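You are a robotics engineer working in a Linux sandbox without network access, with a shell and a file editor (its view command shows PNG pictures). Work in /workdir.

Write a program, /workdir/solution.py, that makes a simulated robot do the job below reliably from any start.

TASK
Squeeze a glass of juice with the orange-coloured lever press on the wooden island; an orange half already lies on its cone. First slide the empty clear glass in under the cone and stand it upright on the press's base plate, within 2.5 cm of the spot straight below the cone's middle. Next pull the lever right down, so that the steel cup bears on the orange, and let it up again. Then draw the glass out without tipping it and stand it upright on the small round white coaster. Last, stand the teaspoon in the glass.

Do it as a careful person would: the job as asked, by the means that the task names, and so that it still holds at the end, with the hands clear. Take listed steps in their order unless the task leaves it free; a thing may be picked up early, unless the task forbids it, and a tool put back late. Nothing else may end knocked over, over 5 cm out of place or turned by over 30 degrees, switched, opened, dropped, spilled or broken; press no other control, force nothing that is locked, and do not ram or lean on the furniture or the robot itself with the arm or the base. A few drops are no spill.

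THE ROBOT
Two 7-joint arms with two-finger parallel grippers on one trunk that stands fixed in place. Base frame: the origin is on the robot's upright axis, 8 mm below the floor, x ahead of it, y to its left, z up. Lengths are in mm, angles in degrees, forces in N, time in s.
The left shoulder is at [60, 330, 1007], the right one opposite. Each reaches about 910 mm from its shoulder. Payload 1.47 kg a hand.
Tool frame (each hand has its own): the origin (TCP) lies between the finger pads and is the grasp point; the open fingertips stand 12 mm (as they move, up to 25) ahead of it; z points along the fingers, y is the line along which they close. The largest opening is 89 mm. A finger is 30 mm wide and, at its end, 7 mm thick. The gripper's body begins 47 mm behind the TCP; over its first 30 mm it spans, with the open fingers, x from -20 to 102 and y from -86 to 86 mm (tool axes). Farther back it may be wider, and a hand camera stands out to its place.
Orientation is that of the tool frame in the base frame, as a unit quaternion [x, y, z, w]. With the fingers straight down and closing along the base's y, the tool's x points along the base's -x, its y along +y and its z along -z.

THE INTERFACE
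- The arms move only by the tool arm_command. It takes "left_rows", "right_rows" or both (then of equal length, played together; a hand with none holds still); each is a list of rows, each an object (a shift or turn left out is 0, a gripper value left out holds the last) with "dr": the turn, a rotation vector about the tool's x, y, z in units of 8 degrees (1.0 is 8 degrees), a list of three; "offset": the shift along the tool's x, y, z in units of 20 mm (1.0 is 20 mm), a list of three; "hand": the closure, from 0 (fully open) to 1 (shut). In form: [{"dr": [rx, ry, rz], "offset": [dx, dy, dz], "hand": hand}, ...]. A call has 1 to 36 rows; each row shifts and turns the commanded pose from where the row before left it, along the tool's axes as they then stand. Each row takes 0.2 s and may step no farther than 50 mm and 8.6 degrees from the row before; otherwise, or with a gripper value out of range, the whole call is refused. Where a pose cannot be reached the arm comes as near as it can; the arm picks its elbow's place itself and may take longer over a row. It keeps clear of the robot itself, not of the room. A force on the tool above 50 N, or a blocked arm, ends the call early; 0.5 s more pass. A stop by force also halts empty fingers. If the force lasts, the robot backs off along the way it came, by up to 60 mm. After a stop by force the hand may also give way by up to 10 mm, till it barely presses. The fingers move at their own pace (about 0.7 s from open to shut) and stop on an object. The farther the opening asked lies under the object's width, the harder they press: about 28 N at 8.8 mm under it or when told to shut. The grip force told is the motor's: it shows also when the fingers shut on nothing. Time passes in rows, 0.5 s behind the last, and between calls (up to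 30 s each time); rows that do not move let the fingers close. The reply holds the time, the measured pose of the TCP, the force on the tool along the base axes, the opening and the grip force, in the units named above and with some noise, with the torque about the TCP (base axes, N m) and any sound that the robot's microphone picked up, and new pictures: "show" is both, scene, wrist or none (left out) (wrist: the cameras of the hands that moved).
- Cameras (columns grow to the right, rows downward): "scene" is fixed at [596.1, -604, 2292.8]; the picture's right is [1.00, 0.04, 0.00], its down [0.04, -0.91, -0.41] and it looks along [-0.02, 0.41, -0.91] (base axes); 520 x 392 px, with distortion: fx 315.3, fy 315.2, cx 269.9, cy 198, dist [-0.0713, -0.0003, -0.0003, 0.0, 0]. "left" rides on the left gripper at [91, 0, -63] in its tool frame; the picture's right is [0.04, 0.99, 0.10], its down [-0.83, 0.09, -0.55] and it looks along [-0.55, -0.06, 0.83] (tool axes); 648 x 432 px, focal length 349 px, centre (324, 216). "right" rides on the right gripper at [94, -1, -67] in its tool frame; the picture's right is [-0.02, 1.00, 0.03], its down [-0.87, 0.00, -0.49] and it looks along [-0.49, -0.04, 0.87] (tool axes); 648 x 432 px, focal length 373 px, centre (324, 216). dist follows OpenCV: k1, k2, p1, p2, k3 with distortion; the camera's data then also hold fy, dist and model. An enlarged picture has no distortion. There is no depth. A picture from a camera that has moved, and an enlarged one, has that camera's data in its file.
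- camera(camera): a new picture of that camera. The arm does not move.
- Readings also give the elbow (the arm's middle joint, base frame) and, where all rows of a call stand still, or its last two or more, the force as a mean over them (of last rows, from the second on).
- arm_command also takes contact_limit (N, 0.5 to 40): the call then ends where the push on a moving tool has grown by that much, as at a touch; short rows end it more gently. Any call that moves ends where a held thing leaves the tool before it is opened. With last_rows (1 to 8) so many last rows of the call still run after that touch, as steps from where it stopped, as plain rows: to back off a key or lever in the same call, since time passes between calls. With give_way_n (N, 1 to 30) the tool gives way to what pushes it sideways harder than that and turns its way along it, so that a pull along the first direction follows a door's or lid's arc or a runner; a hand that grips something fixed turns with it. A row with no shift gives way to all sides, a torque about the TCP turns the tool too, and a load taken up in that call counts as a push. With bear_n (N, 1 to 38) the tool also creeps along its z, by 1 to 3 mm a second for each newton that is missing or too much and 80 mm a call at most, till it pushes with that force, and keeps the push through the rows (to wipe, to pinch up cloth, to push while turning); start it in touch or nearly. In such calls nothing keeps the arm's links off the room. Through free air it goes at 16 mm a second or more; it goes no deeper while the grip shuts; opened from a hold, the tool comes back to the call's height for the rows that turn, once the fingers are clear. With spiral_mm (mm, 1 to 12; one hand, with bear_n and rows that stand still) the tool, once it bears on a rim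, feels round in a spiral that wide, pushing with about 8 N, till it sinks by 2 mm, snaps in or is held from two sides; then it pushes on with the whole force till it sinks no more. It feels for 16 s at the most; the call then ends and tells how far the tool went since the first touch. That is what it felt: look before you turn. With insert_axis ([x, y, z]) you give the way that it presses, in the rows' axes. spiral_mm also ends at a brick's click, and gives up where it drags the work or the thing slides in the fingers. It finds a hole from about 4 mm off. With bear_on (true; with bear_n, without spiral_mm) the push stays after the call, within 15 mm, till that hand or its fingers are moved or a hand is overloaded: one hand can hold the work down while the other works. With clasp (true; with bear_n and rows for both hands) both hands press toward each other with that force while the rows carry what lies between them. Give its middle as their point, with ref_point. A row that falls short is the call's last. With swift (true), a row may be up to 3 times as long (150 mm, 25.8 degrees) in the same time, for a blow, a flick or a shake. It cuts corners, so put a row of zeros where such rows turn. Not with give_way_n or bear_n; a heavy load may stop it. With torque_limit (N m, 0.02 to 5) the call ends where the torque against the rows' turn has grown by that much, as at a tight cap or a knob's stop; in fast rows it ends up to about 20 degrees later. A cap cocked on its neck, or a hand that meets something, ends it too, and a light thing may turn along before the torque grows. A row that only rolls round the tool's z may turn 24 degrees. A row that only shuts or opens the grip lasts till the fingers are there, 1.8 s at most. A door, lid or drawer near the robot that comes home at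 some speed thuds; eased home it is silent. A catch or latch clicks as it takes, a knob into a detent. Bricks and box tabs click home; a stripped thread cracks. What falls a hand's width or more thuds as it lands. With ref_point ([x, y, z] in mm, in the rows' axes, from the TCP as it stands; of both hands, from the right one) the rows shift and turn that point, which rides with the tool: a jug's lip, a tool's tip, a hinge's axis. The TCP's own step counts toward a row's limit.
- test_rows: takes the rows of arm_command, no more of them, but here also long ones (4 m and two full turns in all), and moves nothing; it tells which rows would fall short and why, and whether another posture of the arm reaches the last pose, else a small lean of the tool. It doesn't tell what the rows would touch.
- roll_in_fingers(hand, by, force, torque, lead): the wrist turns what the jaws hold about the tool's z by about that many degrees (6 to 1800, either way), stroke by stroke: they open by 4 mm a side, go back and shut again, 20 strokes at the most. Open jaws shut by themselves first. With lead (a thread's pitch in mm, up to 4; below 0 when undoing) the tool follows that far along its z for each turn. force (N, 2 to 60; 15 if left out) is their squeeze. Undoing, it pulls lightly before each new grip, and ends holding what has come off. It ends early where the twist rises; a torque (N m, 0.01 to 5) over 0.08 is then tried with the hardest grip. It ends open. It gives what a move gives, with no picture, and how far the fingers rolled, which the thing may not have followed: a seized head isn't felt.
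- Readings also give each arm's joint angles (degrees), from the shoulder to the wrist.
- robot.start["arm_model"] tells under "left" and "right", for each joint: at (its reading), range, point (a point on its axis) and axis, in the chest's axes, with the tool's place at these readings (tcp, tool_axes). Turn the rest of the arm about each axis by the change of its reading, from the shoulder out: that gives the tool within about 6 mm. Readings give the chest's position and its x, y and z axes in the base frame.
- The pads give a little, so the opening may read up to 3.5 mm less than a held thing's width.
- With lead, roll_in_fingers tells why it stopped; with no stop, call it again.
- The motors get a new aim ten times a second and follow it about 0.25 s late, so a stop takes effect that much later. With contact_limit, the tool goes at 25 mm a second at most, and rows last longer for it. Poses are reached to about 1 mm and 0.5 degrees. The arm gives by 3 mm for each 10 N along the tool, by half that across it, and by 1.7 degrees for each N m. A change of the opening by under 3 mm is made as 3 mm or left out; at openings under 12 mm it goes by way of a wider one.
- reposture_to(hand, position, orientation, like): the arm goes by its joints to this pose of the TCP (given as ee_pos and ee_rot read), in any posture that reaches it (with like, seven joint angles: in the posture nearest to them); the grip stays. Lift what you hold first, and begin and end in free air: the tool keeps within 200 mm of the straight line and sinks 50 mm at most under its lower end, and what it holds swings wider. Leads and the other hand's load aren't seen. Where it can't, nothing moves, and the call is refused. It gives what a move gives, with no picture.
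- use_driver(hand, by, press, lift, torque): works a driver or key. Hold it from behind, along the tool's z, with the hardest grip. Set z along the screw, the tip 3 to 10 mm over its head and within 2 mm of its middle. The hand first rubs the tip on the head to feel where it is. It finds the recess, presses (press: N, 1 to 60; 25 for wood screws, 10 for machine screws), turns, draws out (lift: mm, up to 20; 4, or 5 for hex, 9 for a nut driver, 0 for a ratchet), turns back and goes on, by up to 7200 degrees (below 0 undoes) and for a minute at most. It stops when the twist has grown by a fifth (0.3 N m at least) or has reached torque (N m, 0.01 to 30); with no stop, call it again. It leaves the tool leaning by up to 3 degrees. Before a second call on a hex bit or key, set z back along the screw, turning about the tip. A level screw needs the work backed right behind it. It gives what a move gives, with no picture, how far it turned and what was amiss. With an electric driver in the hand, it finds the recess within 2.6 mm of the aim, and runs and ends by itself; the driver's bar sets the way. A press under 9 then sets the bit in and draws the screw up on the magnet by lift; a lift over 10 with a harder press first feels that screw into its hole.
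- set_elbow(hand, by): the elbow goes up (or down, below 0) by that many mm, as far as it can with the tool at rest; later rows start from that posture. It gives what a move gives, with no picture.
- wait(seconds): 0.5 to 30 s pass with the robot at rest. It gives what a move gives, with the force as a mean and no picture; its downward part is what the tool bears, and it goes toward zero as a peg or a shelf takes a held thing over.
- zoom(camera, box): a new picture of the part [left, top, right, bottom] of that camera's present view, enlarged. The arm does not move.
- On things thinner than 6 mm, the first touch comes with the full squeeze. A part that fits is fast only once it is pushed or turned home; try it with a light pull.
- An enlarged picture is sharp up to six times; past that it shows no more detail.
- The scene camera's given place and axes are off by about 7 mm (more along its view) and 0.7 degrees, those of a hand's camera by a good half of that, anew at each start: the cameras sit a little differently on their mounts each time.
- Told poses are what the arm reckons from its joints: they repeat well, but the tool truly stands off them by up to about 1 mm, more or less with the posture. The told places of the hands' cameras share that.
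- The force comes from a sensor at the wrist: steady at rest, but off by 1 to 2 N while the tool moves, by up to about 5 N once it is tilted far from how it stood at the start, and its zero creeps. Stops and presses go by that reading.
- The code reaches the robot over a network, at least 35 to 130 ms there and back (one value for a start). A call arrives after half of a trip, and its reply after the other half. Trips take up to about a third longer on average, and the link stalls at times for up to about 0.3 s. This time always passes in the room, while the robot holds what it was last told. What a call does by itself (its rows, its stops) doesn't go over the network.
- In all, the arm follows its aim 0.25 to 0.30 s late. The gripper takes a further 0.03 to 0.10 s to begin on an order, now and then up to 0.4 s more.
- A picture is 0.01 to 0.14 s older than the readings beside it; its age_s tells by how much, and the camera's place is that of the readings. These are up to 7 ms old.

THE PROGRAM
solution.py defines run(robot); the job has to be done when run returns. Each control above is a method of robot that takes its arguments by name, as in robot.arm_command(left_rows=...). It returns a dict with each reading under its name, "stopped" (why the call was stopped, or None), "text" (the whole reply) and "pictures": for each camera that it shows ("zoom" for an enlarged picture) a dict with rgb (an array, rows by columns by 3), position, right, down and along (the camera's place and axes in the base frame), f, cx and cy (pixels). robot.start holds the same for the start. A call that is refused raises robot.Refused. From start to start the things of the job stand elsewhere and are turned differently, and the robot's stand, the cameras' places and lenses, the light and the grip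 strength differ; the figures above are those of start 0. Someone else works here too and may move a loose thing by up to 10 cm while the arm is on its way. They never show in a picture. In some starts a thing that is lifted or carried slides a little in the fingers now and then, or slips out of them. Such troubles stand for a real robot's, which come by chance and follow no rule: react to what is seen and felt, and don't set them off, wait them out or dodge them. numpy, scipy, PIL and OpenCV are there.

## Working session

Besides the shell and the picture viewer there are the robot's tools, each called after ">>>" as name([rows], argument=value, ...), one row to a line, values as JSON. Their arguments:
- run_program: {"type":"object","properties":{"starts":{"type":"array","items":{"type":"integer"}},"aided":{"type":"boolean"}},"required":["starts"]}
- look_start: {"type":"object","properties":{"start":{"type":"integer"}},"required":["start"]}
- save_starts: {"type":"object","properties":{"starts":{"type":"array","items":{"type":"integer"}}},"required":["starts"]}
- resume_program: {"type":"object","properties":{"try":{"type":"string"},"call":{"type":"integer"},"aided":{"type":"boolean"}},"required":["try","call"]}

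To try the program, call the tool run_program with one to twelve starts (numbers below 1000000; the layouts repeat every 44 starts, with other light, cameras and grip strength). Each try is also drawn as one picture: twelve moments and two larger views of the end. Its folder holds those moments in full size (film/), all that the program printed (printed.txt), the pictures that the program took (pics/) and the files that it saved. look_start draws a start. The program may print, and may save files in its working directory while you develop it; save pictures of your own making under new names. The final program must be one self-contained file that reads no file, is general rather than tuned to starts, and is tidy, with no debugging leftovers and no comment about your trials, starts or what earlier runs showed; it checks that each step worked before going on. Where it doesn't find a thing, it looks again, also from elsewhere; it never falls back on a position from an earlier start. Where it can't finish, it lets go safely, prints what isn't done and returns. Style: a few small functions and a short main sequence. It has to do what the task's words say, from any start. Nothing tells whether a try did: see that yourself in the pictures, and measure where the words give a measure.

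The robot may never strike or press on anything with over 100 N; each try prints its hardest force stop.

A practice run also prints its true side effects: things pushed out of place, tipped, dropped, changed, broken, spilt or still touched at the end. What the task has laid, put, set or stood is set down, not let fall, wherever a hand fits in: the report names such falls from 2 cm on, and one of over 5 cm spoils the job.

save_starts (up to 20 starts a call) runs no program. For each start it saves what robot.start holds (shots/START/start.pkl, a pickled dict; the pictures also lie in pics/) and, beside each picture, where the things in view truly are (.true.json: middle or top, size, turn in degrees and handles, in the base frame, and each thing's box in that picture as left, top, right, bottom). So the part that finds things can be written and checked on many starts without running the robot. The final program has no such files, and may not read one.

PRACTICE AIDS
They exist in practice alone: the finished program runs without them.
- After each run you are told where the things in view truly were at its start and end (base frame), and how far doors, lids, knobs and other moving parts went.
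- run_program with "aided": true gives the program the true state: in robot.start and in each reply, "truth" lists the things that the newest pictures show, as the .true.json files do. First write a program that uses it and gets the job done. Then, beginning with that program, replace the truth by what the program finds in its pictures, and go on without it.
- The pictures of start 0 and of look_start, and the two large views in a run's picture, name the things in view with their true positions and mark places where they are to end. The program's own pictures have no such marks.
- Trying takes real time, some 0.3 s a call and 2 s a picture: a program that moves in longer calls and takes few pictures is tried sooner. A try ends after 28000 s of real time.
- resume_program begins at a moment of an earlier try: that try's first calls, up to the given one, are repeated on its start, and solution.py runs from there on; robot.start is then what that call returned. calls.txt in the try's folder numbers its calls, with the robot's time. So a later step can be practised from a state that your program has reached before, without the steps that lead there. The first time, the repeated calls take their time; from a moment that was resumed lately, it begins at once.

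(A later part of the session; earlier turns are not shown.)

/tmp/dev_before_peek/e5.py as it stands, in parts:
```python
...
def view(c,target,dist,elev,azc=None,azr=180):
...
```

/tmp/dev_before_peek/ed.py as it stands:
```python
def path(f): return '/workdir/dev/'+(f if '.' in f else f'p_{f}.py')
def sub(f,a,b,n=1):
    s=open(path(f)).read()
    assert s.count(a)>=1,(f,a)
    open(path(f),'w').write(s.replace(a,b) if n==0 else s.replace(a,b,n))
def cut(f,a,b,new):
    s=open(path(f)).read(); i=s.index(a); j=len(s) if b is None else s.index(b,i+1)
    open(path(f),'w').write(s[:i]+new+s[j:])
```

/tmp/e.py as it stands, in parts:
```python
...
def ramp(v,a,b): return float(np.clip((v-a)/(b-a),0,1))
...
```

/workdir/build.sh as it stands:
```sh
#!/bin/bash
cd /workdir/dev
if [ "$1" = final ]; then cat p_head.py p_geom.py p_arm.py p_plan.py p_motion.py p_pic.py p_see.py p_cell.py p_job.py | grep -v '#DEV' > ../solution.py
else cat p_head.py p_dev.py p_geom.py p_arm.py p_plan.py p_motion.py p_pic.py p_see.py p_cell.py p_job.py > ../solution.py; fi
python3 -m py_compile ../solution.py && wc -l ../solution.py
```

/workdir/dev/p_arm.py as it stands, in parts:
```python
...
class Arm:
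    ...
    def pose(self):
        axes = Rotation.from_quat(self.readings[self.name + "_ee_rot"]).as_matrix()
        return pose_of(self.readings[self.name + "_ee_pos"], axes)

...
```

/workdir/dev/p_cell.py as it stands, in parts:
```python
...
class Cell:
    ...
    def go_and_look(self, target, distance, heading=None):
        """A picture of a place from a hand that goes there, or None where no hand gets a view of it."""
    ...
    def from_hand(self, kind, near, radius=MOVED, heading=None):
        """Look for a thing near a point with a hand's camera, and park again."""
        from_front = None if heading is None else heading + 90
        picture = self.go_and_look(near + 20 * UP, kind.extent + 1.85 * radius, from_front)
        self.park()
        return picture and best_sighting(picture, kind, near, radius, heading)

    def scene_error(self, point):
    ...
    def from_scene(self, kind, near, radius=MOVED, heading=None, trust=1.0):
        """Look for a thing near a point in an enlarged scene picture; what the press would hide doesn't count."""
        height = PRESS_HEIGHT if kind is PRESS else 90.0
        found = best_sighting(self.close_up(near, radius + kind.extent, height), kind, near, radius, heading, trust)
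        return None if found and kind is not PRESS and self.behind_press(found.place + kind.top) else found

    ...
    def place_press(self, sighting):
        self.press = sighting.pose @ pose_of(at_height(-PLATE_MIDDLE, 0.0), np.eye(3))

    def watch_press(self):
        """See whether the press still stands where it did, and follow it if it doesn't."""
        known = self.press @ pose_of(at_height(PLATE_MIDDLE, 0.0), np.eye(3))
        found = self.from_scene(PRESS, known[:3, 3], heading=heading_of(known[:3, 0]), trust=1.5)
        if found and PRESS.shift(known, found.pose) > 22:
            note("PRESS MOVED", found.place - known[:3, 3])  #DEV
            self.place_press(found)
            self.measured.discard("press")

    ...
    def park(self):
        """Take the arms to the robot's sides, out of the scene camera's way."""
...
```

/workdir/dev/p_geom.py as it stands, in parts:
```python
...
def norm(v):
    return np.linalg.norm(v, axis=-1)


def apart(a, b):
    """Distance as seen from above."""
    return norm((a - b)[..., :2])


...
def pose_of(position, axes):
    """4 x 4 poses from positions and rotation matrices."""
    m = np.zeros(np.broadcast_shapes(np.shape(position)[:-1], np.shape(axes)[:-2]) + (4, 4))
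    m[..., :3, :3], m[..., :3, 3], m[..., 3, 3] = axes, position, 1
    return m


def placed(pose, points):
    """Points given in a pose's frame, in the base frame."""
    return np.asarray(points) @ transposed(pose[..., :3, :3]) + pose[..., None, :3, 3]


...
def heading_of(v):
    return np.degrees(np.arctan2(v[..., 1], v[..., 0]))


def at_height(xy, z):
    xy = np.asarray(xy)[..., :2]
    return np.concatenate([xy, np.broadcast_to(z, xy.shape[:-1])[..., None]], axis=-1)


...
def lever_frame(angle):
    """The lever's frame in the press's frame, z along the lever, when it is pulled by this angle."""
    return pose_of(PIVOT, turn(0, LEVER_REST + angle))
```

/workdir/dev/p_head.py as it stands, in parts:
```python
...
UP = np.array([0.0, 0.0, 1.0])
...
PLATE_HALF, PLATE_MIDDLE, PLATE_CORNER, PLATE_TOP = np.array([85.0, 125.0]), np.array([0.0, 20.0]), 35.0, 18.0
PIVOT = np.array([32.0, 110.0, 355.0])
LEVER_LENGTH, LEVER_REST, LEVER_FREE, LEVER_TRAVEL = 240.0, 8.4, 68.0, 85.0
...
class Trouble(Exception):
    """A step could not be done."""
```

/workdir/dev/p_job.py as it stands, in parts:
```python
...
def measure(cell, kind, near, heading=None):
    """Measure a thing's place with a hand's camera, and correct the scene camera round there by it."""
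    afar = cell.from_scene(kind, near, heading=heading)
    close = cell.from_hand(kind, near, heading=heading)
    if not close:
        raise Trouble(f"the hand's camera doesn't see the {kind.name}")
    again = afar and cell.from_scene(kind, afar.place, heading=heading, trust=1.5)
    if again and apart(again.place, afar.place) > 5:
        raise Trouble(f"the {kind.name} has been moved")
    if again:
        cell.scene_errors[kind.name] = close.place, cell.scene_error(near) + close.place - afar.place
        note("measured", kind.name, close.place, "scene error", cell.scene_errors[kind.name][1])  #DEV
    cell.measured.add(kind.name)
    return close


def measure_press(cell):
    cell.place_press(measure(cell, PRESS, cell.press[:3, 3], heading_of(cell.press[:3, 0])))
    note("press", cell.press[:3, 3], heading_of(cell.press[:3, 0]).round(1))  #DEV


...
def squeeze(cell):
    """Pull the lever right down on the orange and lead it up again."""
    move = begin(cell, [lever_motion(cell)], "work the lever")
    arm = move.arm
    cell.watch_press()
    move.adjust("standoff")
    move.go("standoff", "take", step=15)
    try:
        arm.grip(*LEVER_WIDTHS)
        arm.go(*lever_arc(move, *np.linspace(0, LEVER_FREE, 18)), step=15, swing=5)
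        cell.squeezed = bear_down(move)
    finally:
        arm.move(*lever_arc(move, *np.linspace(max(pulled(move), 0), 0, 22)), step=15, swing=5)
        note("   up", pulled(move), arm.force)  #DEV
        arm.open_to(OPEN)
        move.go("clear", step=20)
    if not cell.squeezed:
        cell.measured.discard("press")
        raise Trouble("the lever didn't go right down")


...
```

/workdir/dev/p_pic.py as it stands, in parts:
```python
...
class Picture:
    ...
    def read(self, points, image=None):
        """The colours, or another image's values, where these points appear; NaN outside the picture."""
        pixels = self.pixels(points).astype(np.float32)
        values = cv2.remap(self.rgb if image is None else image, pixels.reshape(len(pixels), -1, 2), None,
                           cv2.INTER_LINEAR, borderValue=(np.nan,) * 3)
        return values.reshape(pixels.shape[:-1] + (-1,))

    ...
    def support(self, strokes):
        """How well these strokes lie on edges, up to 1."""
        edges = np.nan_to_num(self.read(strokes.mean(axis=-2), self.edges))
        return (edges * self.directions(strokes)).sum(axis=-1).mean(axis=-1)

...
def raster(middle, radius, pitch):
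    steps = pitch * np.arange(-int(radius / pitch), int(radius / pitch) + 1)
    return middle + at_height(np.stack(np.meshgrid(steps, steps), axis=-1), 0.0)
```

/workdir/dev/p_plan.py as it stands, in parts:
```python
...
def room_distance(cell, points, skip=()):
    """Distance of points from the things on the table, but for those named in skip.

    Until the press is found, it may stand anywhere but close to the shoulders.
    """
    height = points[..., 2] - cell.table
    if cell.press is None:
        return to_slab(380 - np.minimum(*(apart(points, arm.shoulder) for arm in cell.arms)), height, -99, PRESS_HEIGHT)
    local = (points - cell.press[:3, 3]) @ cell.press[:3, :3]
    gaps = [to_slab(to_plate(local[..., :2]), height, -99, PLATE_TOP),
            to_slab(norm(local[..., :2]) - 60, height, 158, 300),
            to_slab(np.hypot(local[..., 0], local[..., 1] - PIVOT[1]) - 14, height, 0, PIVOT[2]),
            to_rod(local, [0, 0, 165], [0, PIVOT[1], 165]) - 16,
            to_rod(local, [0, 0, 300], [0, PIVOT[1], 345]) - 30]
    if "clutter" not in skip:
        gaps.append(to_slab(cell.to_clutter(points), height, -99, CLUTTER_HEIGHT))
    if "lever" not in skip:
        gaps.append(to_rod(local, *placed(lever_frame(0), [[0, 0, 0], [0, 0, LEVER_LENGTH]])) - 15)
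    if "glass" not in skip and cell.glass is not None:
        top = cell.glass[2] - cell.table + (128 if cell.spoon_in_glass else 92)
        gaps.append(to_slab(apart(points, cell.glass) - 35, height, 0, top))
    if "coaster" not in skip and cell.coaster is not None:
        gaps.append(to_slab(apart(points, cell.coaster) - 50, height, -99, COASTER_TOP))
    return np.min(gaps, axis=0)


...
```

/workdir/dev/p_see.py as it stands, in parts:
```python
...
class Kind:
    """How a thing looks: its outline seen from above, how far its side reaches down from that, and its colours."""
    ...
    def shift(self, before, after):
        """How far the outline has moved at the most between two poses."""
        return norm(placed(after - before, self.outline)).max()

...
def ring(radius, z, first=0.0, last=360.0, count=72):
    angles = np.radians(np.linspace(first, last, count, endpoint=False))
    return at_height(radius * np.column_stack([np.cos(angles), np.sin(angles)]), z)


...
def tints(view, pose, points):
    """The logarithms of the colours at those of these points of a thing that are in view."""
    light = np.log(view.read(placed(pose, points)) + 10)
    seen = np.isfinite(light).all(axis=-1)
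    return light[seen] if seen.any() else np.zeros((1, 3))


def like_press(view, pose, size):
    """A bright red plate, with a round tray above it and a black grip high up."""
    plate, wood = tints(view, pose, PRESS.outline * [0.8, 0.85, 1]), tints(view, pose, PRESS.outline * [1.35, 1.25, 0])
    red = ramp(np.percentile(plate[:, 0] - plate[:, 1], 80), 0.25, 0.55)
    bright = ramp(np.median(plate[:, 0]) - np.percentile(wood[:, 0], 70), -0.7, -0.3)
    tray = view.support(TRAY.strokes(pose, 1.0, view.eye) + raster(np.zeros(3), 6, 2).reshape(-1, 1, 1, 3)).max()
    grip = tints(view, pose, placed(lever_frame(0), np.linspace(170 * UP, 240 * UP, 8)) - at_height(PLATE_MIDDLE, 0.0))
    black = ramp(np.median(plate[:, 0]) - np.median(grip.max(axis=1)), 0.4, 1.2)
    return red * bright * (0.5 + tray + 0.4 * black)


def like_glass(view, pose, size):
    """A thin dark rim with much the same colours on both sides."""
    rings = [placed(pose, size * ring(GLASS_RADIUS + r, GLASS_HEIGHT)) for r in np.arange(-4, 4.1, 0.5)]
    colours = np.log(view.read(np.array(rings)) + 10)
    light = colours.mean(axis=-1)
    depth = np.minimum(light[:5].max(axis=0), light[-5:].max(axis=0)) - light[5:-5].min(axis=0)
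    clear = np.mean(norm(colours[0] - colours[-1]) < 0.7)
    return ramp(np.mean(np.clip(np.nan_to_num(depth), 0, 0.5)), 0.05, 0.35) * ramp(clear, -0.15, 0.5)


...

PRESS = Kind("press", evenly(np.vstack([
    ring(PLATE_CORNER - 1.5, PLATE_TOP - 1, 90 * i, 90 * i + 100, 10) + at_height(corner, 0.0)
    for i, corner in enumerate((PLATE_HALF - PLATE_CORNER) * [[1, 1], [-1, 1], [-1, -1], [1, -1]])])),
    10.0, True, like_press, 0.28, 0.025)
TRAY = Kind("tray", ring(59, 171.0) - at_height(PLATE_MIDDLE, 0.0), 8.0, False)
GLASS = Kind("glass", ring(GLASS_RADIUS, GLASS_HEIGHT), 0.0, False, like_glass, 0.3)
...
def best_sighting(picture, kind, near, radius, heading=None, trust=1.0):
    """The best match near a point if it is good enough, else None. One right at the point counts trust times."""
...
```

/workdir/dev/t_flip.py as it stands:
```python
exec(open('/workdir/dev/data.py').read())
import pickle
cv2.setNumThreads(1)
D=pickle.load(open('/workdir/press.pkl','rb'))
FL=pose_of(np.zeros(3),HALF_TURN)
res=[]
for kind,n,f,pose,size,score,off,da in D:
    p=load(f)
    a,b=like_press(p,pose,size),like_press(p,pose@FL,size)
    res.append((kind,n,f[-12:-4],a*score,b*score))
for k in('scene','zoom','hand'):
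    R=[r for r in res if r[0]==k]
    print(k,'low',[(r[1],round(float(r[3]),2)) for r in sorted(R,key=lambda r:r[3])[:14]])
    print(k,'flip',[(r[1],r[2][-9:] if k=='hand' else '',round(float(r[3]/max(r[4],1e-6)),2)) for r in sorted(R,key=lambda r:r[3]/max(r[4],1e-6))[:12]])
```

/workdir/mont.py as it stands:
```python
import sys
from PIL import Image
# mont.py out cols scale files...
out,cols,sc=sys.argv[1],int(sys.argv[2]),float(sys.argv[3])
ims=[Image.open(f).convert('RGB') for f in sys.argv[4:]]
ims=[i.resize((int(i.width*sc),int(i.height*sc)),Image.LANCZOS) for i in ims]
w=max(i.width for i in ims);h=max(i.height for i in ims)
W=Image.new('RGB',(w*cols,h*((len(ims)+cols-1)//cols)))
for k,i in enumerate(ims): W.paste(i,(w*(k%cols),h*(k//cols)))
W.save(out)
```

View /workdir/pics/m.png

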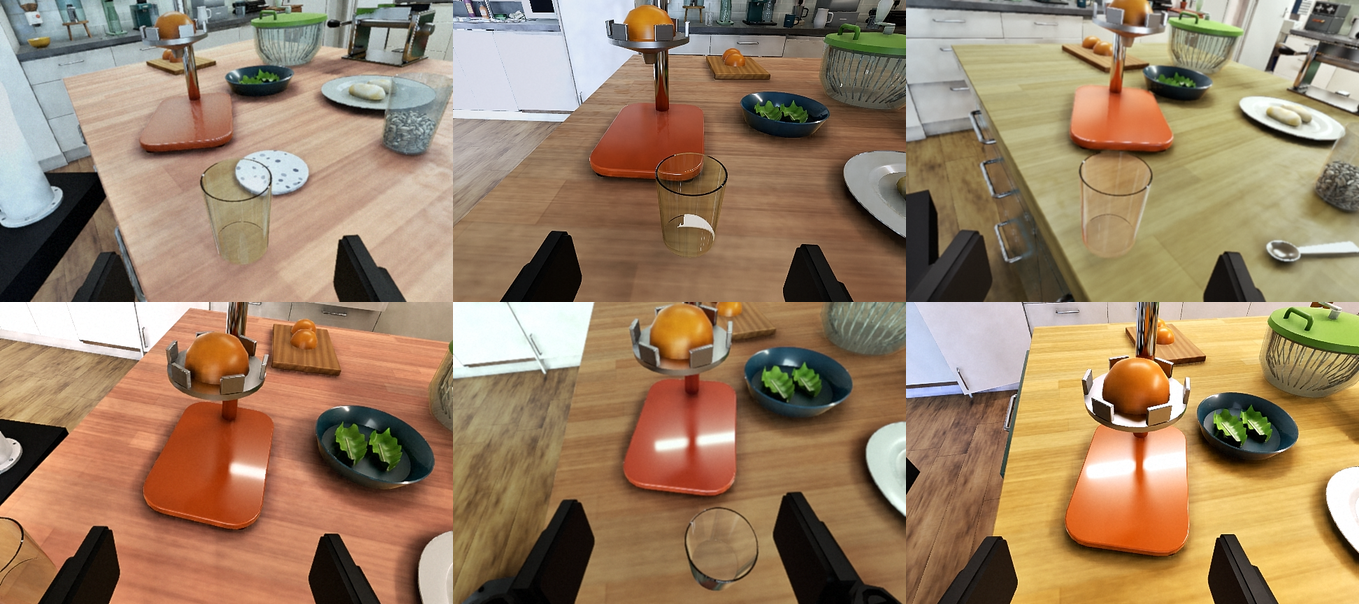

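```bash
cd /workdir && export OMP_NUM_THREADS=1 && cat > /tmp/p.py <<'E'
exec(open('dev/ed.py').read())
cut('see','def like_press','def like_glass','''def warmer(view, pose, points, others):
    """How much warmer in colour points of a thing are than as many others, from -1 to 1."""
    red, _, blue = np.log(view.read(placed(pose, np.stack([points, others]))) + 10).T
    return np.nan_to_num(np.clip(2 * (red - blue) @ [1, -1], -1, 1)).mean()


def like_press(view, pose, size):
    """A bright red plate with a column at its back, an orange in a grey tray above it and a black grip high up."""
    plate = tints(view, pose, np.vstack([PRESS.outline * [k, k, 1] for k in (0.3, 0.6, 0.9)]))
    wood = tints(view, pose, PRESS.outline * [1.35, 1.25, 0])
    red = ramp(np.percentile(plate[:, 0] - plate[:, 1], 95), 0.15, 0.5)
    bright = ramp(np.median(plate[:, 0]) - np.percentile(wood[:, 0], 70), -0.7, -0.3)

    press = pose @ PLATE_TO_PRESS
    column = placed(press, np.linspace([0, PIVOT[1], 25], [0, PIVOT[1], 330], 20))
    across = np.cross(UP, column - view.eye)
    sides = [column + radius * across / norm(across)[:, None] for radius in (-COLUMN_RADIUS, COLUMN_RADIUS)]
    column_strokes = np.vstack([np.stack([side[:-1], side[1:]], axis=1) for side in sides])
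    upright, tray = (view.support(strokes + raster(np.zeros(3), 4, 2).reshape(-1, 1, 1, 3)).max()
                     for strokes in (column_strokes, TRAY.strokes(press, 1.0, view.eye)))
    grey = sum(warmer(view, press, warm, ring(53, 171.0)) for warm in (ring(24, 185.0), ring(72, 171.0)))
    grip = np.log(view.read(placed(press @ lever_frame(0), np.linspace(170 * UP, 240 * UP, 8))) + 10)
    black = ramp(np.median(plate[:, 0]) - np.median(grip.max(axis=1)), 0.4, 1.2)
    return red * bright * (0.3 + upright + 0.5 * (tray + grey) + 0.3 * black)


''')
sub('see','ring(59, 171.0) - at_height(PLATE_MIDDLE, 0.0)','ring(59, 171.0)')
sub('see','PRESS = Kind("press"','PLATE_TO_PRESS = pose_of(at_height(-PLATE_MIDDLE, 0.0), np.eye(3))\nPRESS = Kind("press"')
sub('head','PIVOT = np.array([32.0, 110.0, 355.0])','PIVOT, COLUMN_RADIUS = np.array([32.0, 110.0, 355.0]), 14.0')
sub('plan','local[..., 1] - PIVOT[1]) - 14,','local[..., 1] - PIVOT[1]) - COLUMN_RADIUS,')
sub('cell','sighting.pose @ pose_of(at_height(-PLATE_MIDDLE, 0.0), np.eye(3))','sighting.pose @ PLATE_TO_PRESS')
sub('cell','self.press @ pose_of(at_height(PLATE_MIDDLE, 0.0), np.eye(3))','self.press @ np.linalg.inv(PLATE_TO_PRESS)')
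sub('cell','''        """Look for a thing near a point with a hand's camera, and park again."""
        from_front = None if heading is None else heading + 90
        picture = self.go_and_look(near + 20 * UP, kind.extent + 1.85 * radius, from_front)
        self.park()
        return picture and best_sighting(picture, kind, near, radius, heading)
''','''        """Look for a thing near a point with a hand's camera, best along a heading, and park again."""
        picture = self.go_and_look(near + 20 * UP, kind.extent + 1.85 * radius, heading)
        self.park()
        return picture and best_sighting(picture, kind, near, radius)
''')
sub('job','''    afar = cell.from_scene(kind, near, heading=heading)
''','''    afar = cell.from_scene(kind, near)
''')
sub('job','''    again = afar and cell.from_scene(kind, afar.place, heading=heading, trust=1.5)
    if again and apart(again.place, afar.place) > 5:
        raise Trouble(f"the {kind.name} has been moved")
''','''    again = afar and cell.from_scene(kind, afar.place, heading=heading_of(afar.pose[:3, 0]), trust=1.5)
    if again and apart(again.place, afar.place) > 5:
        raise Trouble(f"the {kind.name} has been moved")
    if again and kind.shift(again.pose, close.pose) > 90:
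        raise Trouble(f"the cameras disagree about the {kind.name}")
''')
sub('job','cell.press[:3, 3], heading_of(cell.press[:3, 0])))\n','cell.press[:3, 3], heading_of(cell.press[:3, 1])))\n')
sub('job','''    """Pull the lever right down on the orange and lead it up again."""
''','''    """Pull the lever right down on the orange and lead it up again; if that fails, the press is measured anew."""
    cell.measured.discard("press")
''')
sub('job','''        cell.measured.discard("press")
        raise Trouble("the lever''','''        raise Trouble("the lever''')
E
python3 /tmp/p.py; grep -n "from_hand\|def view_motion" dev/p_*.py; python3 dev/t_flip.py; grep -n -i "stop\|force" runs/036_start159/calls.txt | head; tail -3 runs/036_start159/calls.txt; cat dev/p_arm.py | sed -n 60,160p; grep -n "def view_motion" -A22 dev/p_motion.py
```

```text
dev/p_cell.py:87:    def from_hand(self, kind, near, radius=MOVED, heading=None):
dev/p_cell.py:138:        return near is not None and (self.from_scene(kind, near) or self.from_hand(kind, near))
dev/p_cell.py:145:            found = found or self.from_hand(kind, middle, 210.0)
dev/p_cell.py:184:            found = found or self.from_hand(PRESS, at_height([600, y], self.table), 400.0)
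dev/p_job.py:43:    close = cell.from_hand(kind, near, heading=heading)
dev/p_motion.py:10:def view_motion(cell, target, distance, heading=None):
scene low [(92, 0.35), (1017, 0.36), (48, 0.4), (1080, 0.4), (4, 0.44), (72, 0.46), (21, 0.48), (1007, 0.49), (18, 0.52), (15, 0.53), (1091, 0.54), (47, 0.56), (1021, 0.56), (58, 0.57)]
scene flip [(1008, '', 1.57), (1044, '', 1.58), (1075, '', 2.31), (68, '', 2.43), (94, '', 2.45), (21, '', 2.67), (1080, '', 2.68), (1017, '', 2.73), (1009, '', 2.75), (19, '', 2.79), (92, '', 2.82), (1027, '', 2.9)]
zoom low [(92, 0.35), (34, 0.47), (41, 0.48), (4, 0.49), (48, 0.52), (39, 0.53), (31, 0.57), (35, 0.57), (21, 0.58), (18, 0.59), (47, 0.6), (36, 0.61), (25, 0.62), (79, 0.63)]
zoom flip [(173, '', 1.84), (15, '', 2.04), (40, '', 2.14), (147, '', 2.26), (94, '', 2.26), (92, '', 2.64), (68, '', 2.65), (18, '', 2.79), (41, '', 2.85), (29, '', 2.87), (35, '', 2.92), (159, '', 3.04)]
hand low [(49, 0.16), (47, 0.18), (57, 0.19), (32, 0.19), (51, 0.19), (146, 0.2), (161, 0.2), (59, 0.21), (59, 0.22), (21, 0.22), (44, 0.23), (79, 0.24), (86, 0.24), (111, 0.25)]
hand flip [(22, '65_right', 0.95), (79, '98_right', 1.02), (84, '75_right', 1.03), (40, '68_right', 1.05), (21, '66_right', 1.07), (92, '086_left', 1.07), (73, '78_right', 1.11), (148, '73_right', 1.11), (161, '74_right', 1.12), (69, '76_right', 1.14), (45, '078_left', 1.16), (49, '32_right', 1.23)]
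352 538.1 s zoom
353 538.4 s zoom
354 538.6 s zoom
            spins = Rotation.from_matrix(changes[:, :3, :3]).as_rotvec(degrees=True)
            stop = self.send([{"offset": (change[:3, 3] / 20).tolist(), "dr": (spin / 8).tolist()}
                              for change, spin in zip(changes, spins)], **options)
            self.aim = part[-1]
            if stop:
                turned = np.abs(self.aim - self.pose)[:3, :3].max() > 0.015
                self.aim = self.pose if turned else pose_of(self.pose[:3, 3], self.aim[:3, :3])
                return stop
        return None

    def go(self, *goals, **options):
        stop = self.move(*goals, **options)
        if stop:
            raise Trouble(f"the {self.name} arm stopped: {stop}")

    def lower(self, distance):
        """Go down gently, by this much at most; returns whether something was touched."""
        return bool(self.move(shifted(self.aim, up=-distance), step=2 if distance < 80 else 4, contact_limit=3))

    def open_to(self, width):
        if abs(self.opening - width) > 3:
            self.send([{"hand": float(1 - width / OPEN)}, {}])

    def holds(self, least, most):
        """Whether the fingers press on something of such a width; a grip that has gone slack is renewed first."""
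        if least < self.opening < most and self.slack:
            self.open_to(0)
        return least < self.opening < most and not self.slack

    def grip(self, least, most):
        """Shut the fingers on something of a width between these two."""
        self.open_to(0)
        note("   grip", self.opening, self.readings[self.name + "_finger_force"], self.force)  #DEV
        if not self.holds(least, most):
            raise Trouble(f"the {self.name} hand got no proper grip")

    def rest(self, seconds=0.5):
        self.readings.update(self.robot.wait(seconds=seconds))

    def links(self, joints):
        """The axes of the seven links, and the elbow, the wrist and the tool's pose."""
        axes = [turn(2, joints[..., 0])]
        for i in range(1, 7):
            axes.append(axes[-1] @ turn(2 - i % 2, joints[..., i]))
        elbow = self.shoulder + axes[2] @ UPPER_ARM
        wrist = elbow + axes[3] @ FOREARM
        return axes, elbow, wrist, pose_of(wrist + axes[5] @ WRIST, axes[6] @ HALF_TURN)

    def tool(self, joints):
        return self.links(joints)[3]

    def balls(self, joints, opening=OPEN):
        """Centres and radii of the balls that cover the arm: fingers, hand, forearm, upper arm."""
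        axes, elbow, _, tool = self.links(joints)
        finger = FINGER_BALLS + [0, opening / 2, -shortfall(opening), 0]
        fingers = np.stack([finger, finger * [1, -1, 1, 1]], axis=1).reshape(-1, 4)
        parts = [(tool, fingers), (tool, HAND_BALLS), (pose_of(elbow, axes[3]), FOREARM_BALLS),
                 (pose_of(self.shoulder, axes[2]), UPPER_ARM_BALLS)]
        return (np.concatenate([placed(frame, balls[:, :3]) for frame, balls in parts], axis=-2),
                np.concatenate([balls[:, 3] for _, balls in parts]))

    def spans(self, poses):
        """Whether the arm is long enough for these poses."""
        x, y, z = rotated(transposed(poses[:, :3, :3]), poses[:, :3, 3] - self.shoulder).T
        return np.hypot(np.hypot(x, y) + WRIST[0], z - WRIST[2]) < norm(UPPER_ARM) + norm(FOREARM)

    def any_posture(self, poses):
        """For each pose one of the postures that reach it, picked by chance; NaN where the pick fails."""
        count = len(poses)
        q7 = RNG.uniform(*self.limits[:, 6], count)
        hand = poses[:, :3, :3] @ HALF_TURN @ turn(2, -q7)
        reach = poses[:, :3, 3] - self.shoulder - hand @ WRIST
        upper, fore = norm(UPPER_ARM), norm(FOREARM)
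        with np.errstate(invalid="ignore"):
            bend = np.arccos((norm(reach) ** 2 - upper ** 2 - fore ** 2) / (2 * upper * fore))
            q4 = np.degrees(bend + np.arcsin(UPPER_ARM[0] / upper) - np.arcsin(FOREARM[0] / fore))
            in_fore, in_hand = turn(1, -q4) @ UPPER_ARM + FOREARM, rotated(transposed(hand), reach)
            flex = np.arccos(in_fore[:, 2] / np.hypot(in_hand[:, 0], in_hand[:, 2]))
        q6 = np.degrees(RNG.choice([-1, 1], count) * flex - np.arctan2(in_hand[:, 0], in_hand[:, 2]))
        q5 = heading_of(in_fore) - heading_of(rotated(turn(1, q6), in_hand))
        top = hand @ turn(1, -q6) @ turn(2, -q5) @ turn(1, -q4)
        side = RNG.choice([-1, 1], (count, 1))
        q1, q3 = heading_of(side * top[:, :, 2]), heading_of(side * top[:, 2] * [-1, 1, 1])
        q2 = side[:, 0] * np.degrees(np.arccos(np.clip(top[:, 2, 2], -1, 1)))
        return (np.stack([q1, q2, q3, q4, q5, q6, q7], axis=1) + 180) % 360 - 180

    def stepped(self, joints, poses):
        """The postures after a short step to these poses, made with the least joint motion, as the arm does."""
        axes, elbow, wrist, tool = self.links(joints)
        tip = tool[:, :3, 3]
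        spins = np.stack([axes[i][:, :, 2 - i % 2] for i in range(7)], axis=1)
        levers = np.stack([tip - p for p in [self.shoulder] * 3 + [elbow, wrist, wrist, tip]], axis=1)
        effect = np.concatenate([np.cross(spins, levers) / 1000, spins], axis=2)
        twist = 0.5 * np.cross(transposed(tool[:, :3, :3]), transposed(poses[:, :3, :3])).sum(axis=1)
        error = np.concatenate([(poses[:, :3, 3] - tip) / 1000, twist], axis=1)[..., None]
        step = effect @ np.linalg.solve(transposed(effect) @ effect + 1e-6 * np.eye(6), error)
        return joints + np.degrees(step[..., 0])
10:def view_motion(cell, target, distance, heading=None):
11-    """Look down on a target with a hand's camera, past the press."""
12-    def motion(arm, u):
13-        toward = (heading_of(target - arm.shoulder) if heading is None else heading) + 110 * u[:, 0]
14-        dip = 48 + 14 * u[:, 1]
15-        axes, eye = pointing(toward, dip - CAMERA_DIP), target - distance * pointing(toward, dip)[..., 2]
16-        blocked = np.clip(1 - sight_gap(cell, target, eye) / 120, 0, 1)
17-        return {"view": (pose_of(eye - axes @ CAMERA_PLACE, axes), {"margin": 20.0})}, u[:, 1] ** 2 + 4 * blocked
18-    return motion
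19-
20-
21-def park_motion(arm, u):
22-    return {"parked": (np.tile(arm.tool(arm.parked), (len(u), 1, 1)), {})}, 0.0
23-
24-
25-def touch_motion(spot):
26-    """Come straight down on a spot with the fingertips."""
27-    def motion(arm, u):
28-        touch = pose_of(spot + FINGER_TIP * UP, pointing(180 * u[:, 0], 90.0))
29-        return {"above": (shifted(touch, up=100), {}), "near": (shifted(touch, up=35), {}), "touch": (touch, {})}, 0.0
30-    return motion
31-
32-
```

View /workdir/runs/036_start159/film.png

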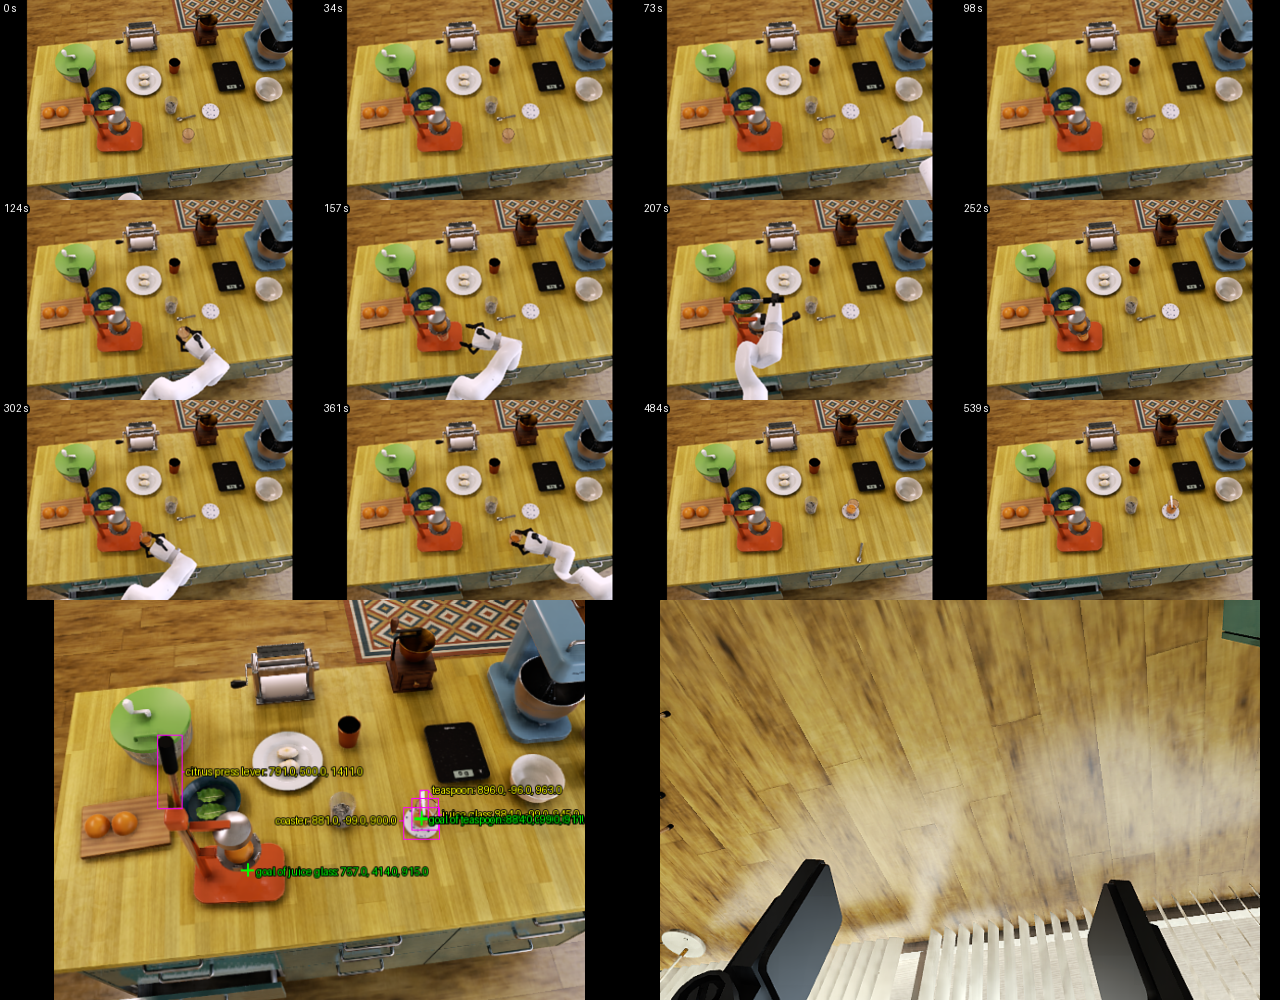

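```bash
cd /workdir && python3 - <<'E'
L=[l.split() for l in open('runs/036_start159/calls.txt')]
s=''
for i,l in enumerate(L):
    if i%20==0: s+=f' [{l[0]}:{l[1]}]'
    s+={'arm_command':'A','camera':'c','zoom':'z','wait':'w'}[l[3]]
print(s)
E
ls runs/036_start159/pics/*.png | grep -E 'left|right|scene' | xargs -n1 basename | sed 's/.png//;s/_left/L/;s/_right/R/;s/_scene/S/' | tr '\n' ' '
```

```text
 [1:2.8]zzzAAczzzzzzzzzzzzzz [21:15.4]zzzzzzzAcAczzzzccAAA [41:73.2]AAAAczzzzzAcAzczzzzA [61:111.3]AcAcAcAAcAAcAcAcAczA [81:130.9]cAcAcAcAcAcAczAcAcAc [101:150.4]AcAAAcAAczzzzAzAAAAw [121:188.4]AwAwAwAwAwAwAwAwAwAw [141:210.1]AwAwAwAwAwAwAwAwAwAw [161:230.1]AwAwwAAAAczzzzzAcAzc [181:270.5]zzzzAAcAcAcAAcAAcAcA [201:298.2]cAcAcAcAcAczAcAcAcAc [221:318.6]AcAczAcAcAAAcAAczzzz [241:351.3]AcAcAcAAcAAcAcAcAcAc [261:372.4]AczAcAcAcAczAcAcAAAc [281:397.4]AczzzzAcAAcAAAAAAAAA [301:438.0]AczzzzAcAAcAAAAAAAAA [321:473.3]AAAAczzzzAcAAcAAAAAA [341:511.6]zAzAAAAAAczzzz
000L 000R 000S 007S 033L 036S 041L 042R 054S 062L 066S 074L 076L 078L 082L 085L 088L 090L 092L 095L 098L 100L 102L 105L 107L 109L 112L 115L 117L 119L 124L 128S 196S 203R 207S 214L 217L 219L 222L 225L 227L 229L 231L 234L 236L 238L 240L 243L 245L 247L 249L 252L 254L 257L 259L 263L 267S 273R 275R 277R 280R 284R 286R 288R 290R 292R 294R 297R 299R 301R 304R 307R 309R 313R 315S 321L 324L 336S 342L 345L 360S 366R 369R 386S 
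```

```bash
cd /workdir; cat > solution.py <<'E'
def run(robot):
    s = robot.start
    print(s["stopped"], [s[k] for k in ("left_ee_pos", "left_ee_rot", "left_force", "left_width", "left_finger_force")])
E
python3 mont.py pics/m.png 2 0.8 runs/036_start159/pics/{321_left,324_left,342_left,345_left}.png; grep -n "def shortfall" -A5 dev/p_*.py; sed -n '/^def spoon_hold/,$p' dev/p_motion.py; grep -n "^def" dev/p_motion.py
```

```text
dev/p_arm.py:5:def shortfall(opening):
dev/p_arm.py-6-    """How much less far the fingers reach at this opening than at the pinch's, as they swing on their knuckles."""
dev/p_arm.py-7-    return np.interp(opening, [PINCH_OPENING, 50, 60, 75, OPEN], [0, 1.6, 3.5, 7.2, 12])
dev/p_arm.py-8-
dev/p_arm.py-9-
dev/p_arm.py-10-class Arm:
5:def over_the_edge(cell, *poses):
10:def view_motion(cell, target, distance, heading=None):
21:def park_motion(arm, u):
25:def touch_motion(spot):
33:def glass_motion(cell, goal):
60:def lever_hold(u, angle):
67:def lever_motion(cell):
83:def pinch(tilt, flip):
92:def bumps(cell, hold, *poses):
99:def spoon_motion(cell):
123:def fetch_motion(cell, spot, opening):
```

>>> resume_program(try="036_start159", call=295)

```text
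start 159: the program ran to its end; ended at 423 s after 0 calls; force stops 1, the hardest at 50 N; side effects: the hand isn't clear of teaspoon; picture: runs/042_start159/film.png
truly, at the start (base frame, mm): juice glass middle [719.0, 63.0, 939.0], turned -106.0 degrees; citrus press cup stand top [757.0, 414.0, 915.0], turned 179.0 degrees; citrus press lever middle [791.0, 500.0, 1411.0], turned to -0.0 degrees (shut 0.0, open 85.0); coaster middle [881.0, -99.0, 900.0], turned 74.0 degrees; teaspoon middle [849.0, 51.0, 900.0], turned 100.0 degrees; juice glass top [719.0, 63.0, 906.0], turned -106.0 degrees; citrus press cup middle [757.0, 420.0, 1190.0], slid to 0.0 (shut 0.0, open 78.0)
truly, at the end (base frame, mm): juice glass middle [884.0, -99.0, 945.0], turned -118.0 degrees; citrus press cup stand top [757.0, 414.0, 915.0], turned 179.0 degrees; citrus press lever middle [791.0, 500.0, 1411.0], turned to -0.0 degrees (shut 0.0, open 85.0); coaster middle [881.0, -99.0, 900.0], turned 74.0 degrees; teaspoon middle [842.0, 51.0, 900.0], turned 125.0 degrees; rice beaker middle [910.0, 136.0, 947.0], turned 132.0 degrees; spice drawer middle [759.0, 82.0, 742.0], slid to 0.0 (shut 0.0, open 360.0); copper beaker middle [1190.0, 87.0, 940.0], turned 93.0 degrees; piece of pasta dough middle [1097.0, 284.0, 916.0], turned 96.0 degrees; kitchen scale tare button middle [1032.0, -310.0, 916.0], slid to -0.0 (shut 0.0, open 2.0); kitchen scale middle [1116.0, -252.0, 906.0], turned -87.0 degrees; lunch plate middle [1121.0, 284.0, 906.0], turned 93.0 degrees; piece of pasta dough middle [1147.0, 282.0, 915.0], turned 93.0 degrees; baking drawer middle [747.0, 82.0, 511.0], slid to 0.0 (shut 0.0, open 360.0); orange half middle [757.0, 414.0, 1084.0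], turned 109.0 degrees
truly, parts that move: citrus press lever turns from 0 (shut) to 85 (open) degrees: -0 at the start, -0 to 85 on the way, -0 at the end; citrus press cup slides from 0 (shut) to 78 (open) mm: 0 at the start, 0 to 77 on the way, 0 at the end; spice drawer slides from 0 (shut) to 360 (open) mm: 0 at the start, 0 to 0 on the way, 0 at the end; utensil drawer slides from 0 (shut) to 360 (open) mm: 0 at the start, 0 to 0 on the way, 0 at the end; kitchen scale tare button slides from 0 (shut) to 2 (open) mm: -0 at the start, -0 to -0 on the way, -0 at the end; cutlery drawer slides from 0 (shut) to 360 (open) mm: 0 at the start, 0 to 0 on the way, 0 at the end; baking drawer slides from 0 (shut) to 360 (open) mm: 0 at the start, 0 to 0 on the way, 0 at the end
stopped in row 1 (left hand): the force on the tool passed its limit at 50 N (the readings are from after the stop); the commanded pose is now the measured one [[851.2, 11.7, 924.5], [0.834, -0.322, 0.42, 0.16], [1.1, -0.9, 0.9], 12.3, 0.0]
```

View /workdir/pics/m.png

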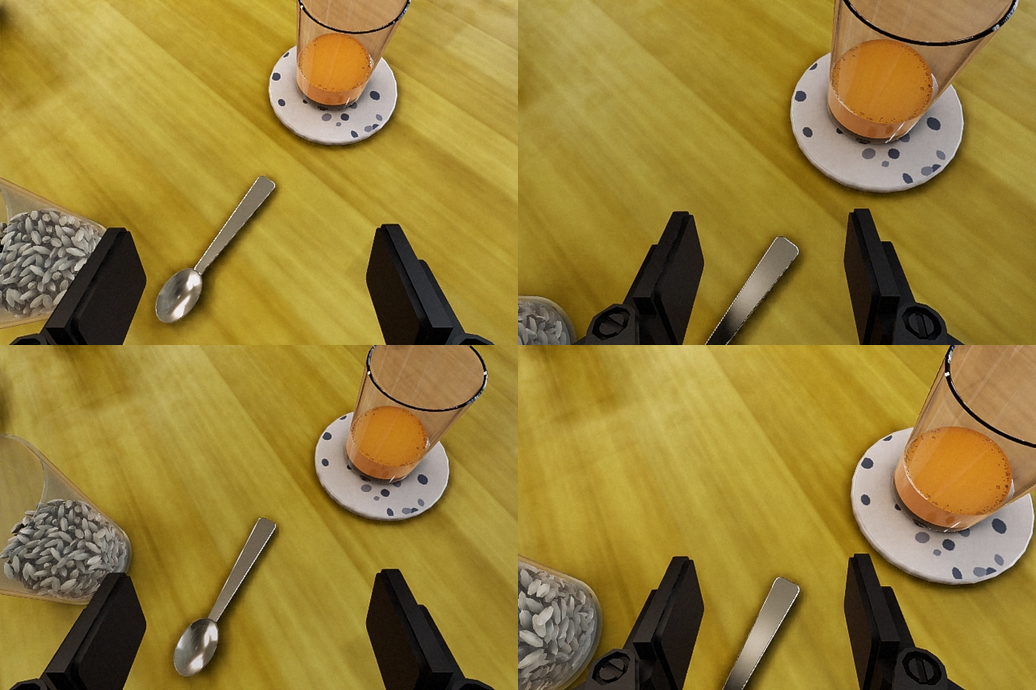

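>>> resume_program(try="036_start159", call=293)

```text
start 159: the program ran to its end; ended at 421 s after 0 calls; force stops 0; side effects: the hand isn't clear of teaspoon; picture: runs/043_start159/film.png
truly, at the start (base frame, mm): juice glass middle [719.0, 63.0, 939.0], turned -106.0 degrees; citrus press cup stand top [757.0, 414.0, 915.0], turned 179.0 degrees; citrus press lever middle [791.0, 500.0, 1411.0], turned to -0.0 degrees (shut 0.0, open 85.0); coaster middle [881.0, -99.0, 900.0], turned 74.0 degrees; teaspoon middle [849.0, 51.0, 900.0], turned 100.0 degrees; juice glass top [719.0, 63.0, 906.0], turned -106.0 degrees; citrus press cup middle [757.0, 420.0, 1190.0], slid to 0.0 (shut 0.0, open 78.0)
truly, at the end (base frame, mm): juice glass middle [884.0, -99.0, 945.0], turned -118.0 degrees; citrus press cup stand top [757.0, 414.0, 915.0], turned 179.0 degrees; citrus press lever middle [791.0, 500.0, 1411.0], turned to -0.0 degrees (shut 0.0, open 85.0); coaster middle [881.0, -99.0, 900.0], turned 74.0 degrees; teaspoon middle [849.0, 51.0, 900.0], turned 100.0 degrees; rice beaker middle [910.0, 136.0, 947.0], turned 132.0 degrees; spice drawer middle [759.0, 82.0, 742.0], slid to 0.0 (shut 0.0, open 360.0); copper beaker middle [1190.0, 87.0, 940.0], turned 93.0 degrees; piece of pasta dough middle [1097.0, 284.0, 916.0], turned 96.0 degrees; kitchen scale tare button middle [1032.0, -310.0, 916.0], slid to -0.0 (shut 0.0, open 2.0); kitchen scale middle [1116.0, -252.0, 906.0], turned -87.0 degrees; lunch plate middle [1121.0, 284.0, 906.0], turned 93.0 degrees; piece of pasta dough middle [1147.0, 282.0, 915.0], turned 93.0 degrees; baking drawer middle [747.0, 82.0, 511.0], slid to 0.0 (shut 0.0, open 360.0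); orange half middle [757.0, 414.0, 1084.0], turned 109.0 degrees
truly, parts that move: citrus press lever turns from 0 (shut) to 85 (open) degrees: -0 at the start, -0 to 85 on the way, -0 at the end; citrus press cup slides from 0 (shut) to 78 (open) mm: 0 at the start, 0 to 77 on the way, 0 at the end; spice drawer slides from 0 (shut) to 360 (open) mm: 0 at the start, 0 to 0 on the way, 0 at the end; utensil drawer slides from 0 (shut) to 360 (open) mm: 0 at the start, 0 to 0 on the way, 0 at the end; kitchen scale tare button slides from 0 (shut) to 2 (open) mm: -0 at the start, -0 to -0 on the way, -0 at the end; cutlery drawer slides from 0 (shut) to 360 (open) mm: 0 at the start, 0 to 0 on the way, 0 at the end; baking drawer slides from 0 (shut) to 360 (open) mm: 0 at the start, 0 to 0 on the way, 0 at the end
stopped in row 9 (left hand): the force on the tool changed by as much as was asked; the commanded pose now lies on the row's line, as far along as the tool got [[853.1, 10.5, 918.3], [0.835, -0.322, 0.417, 0.159], [0.2, -0.9, 1.5], 60.1, 0.4]
```

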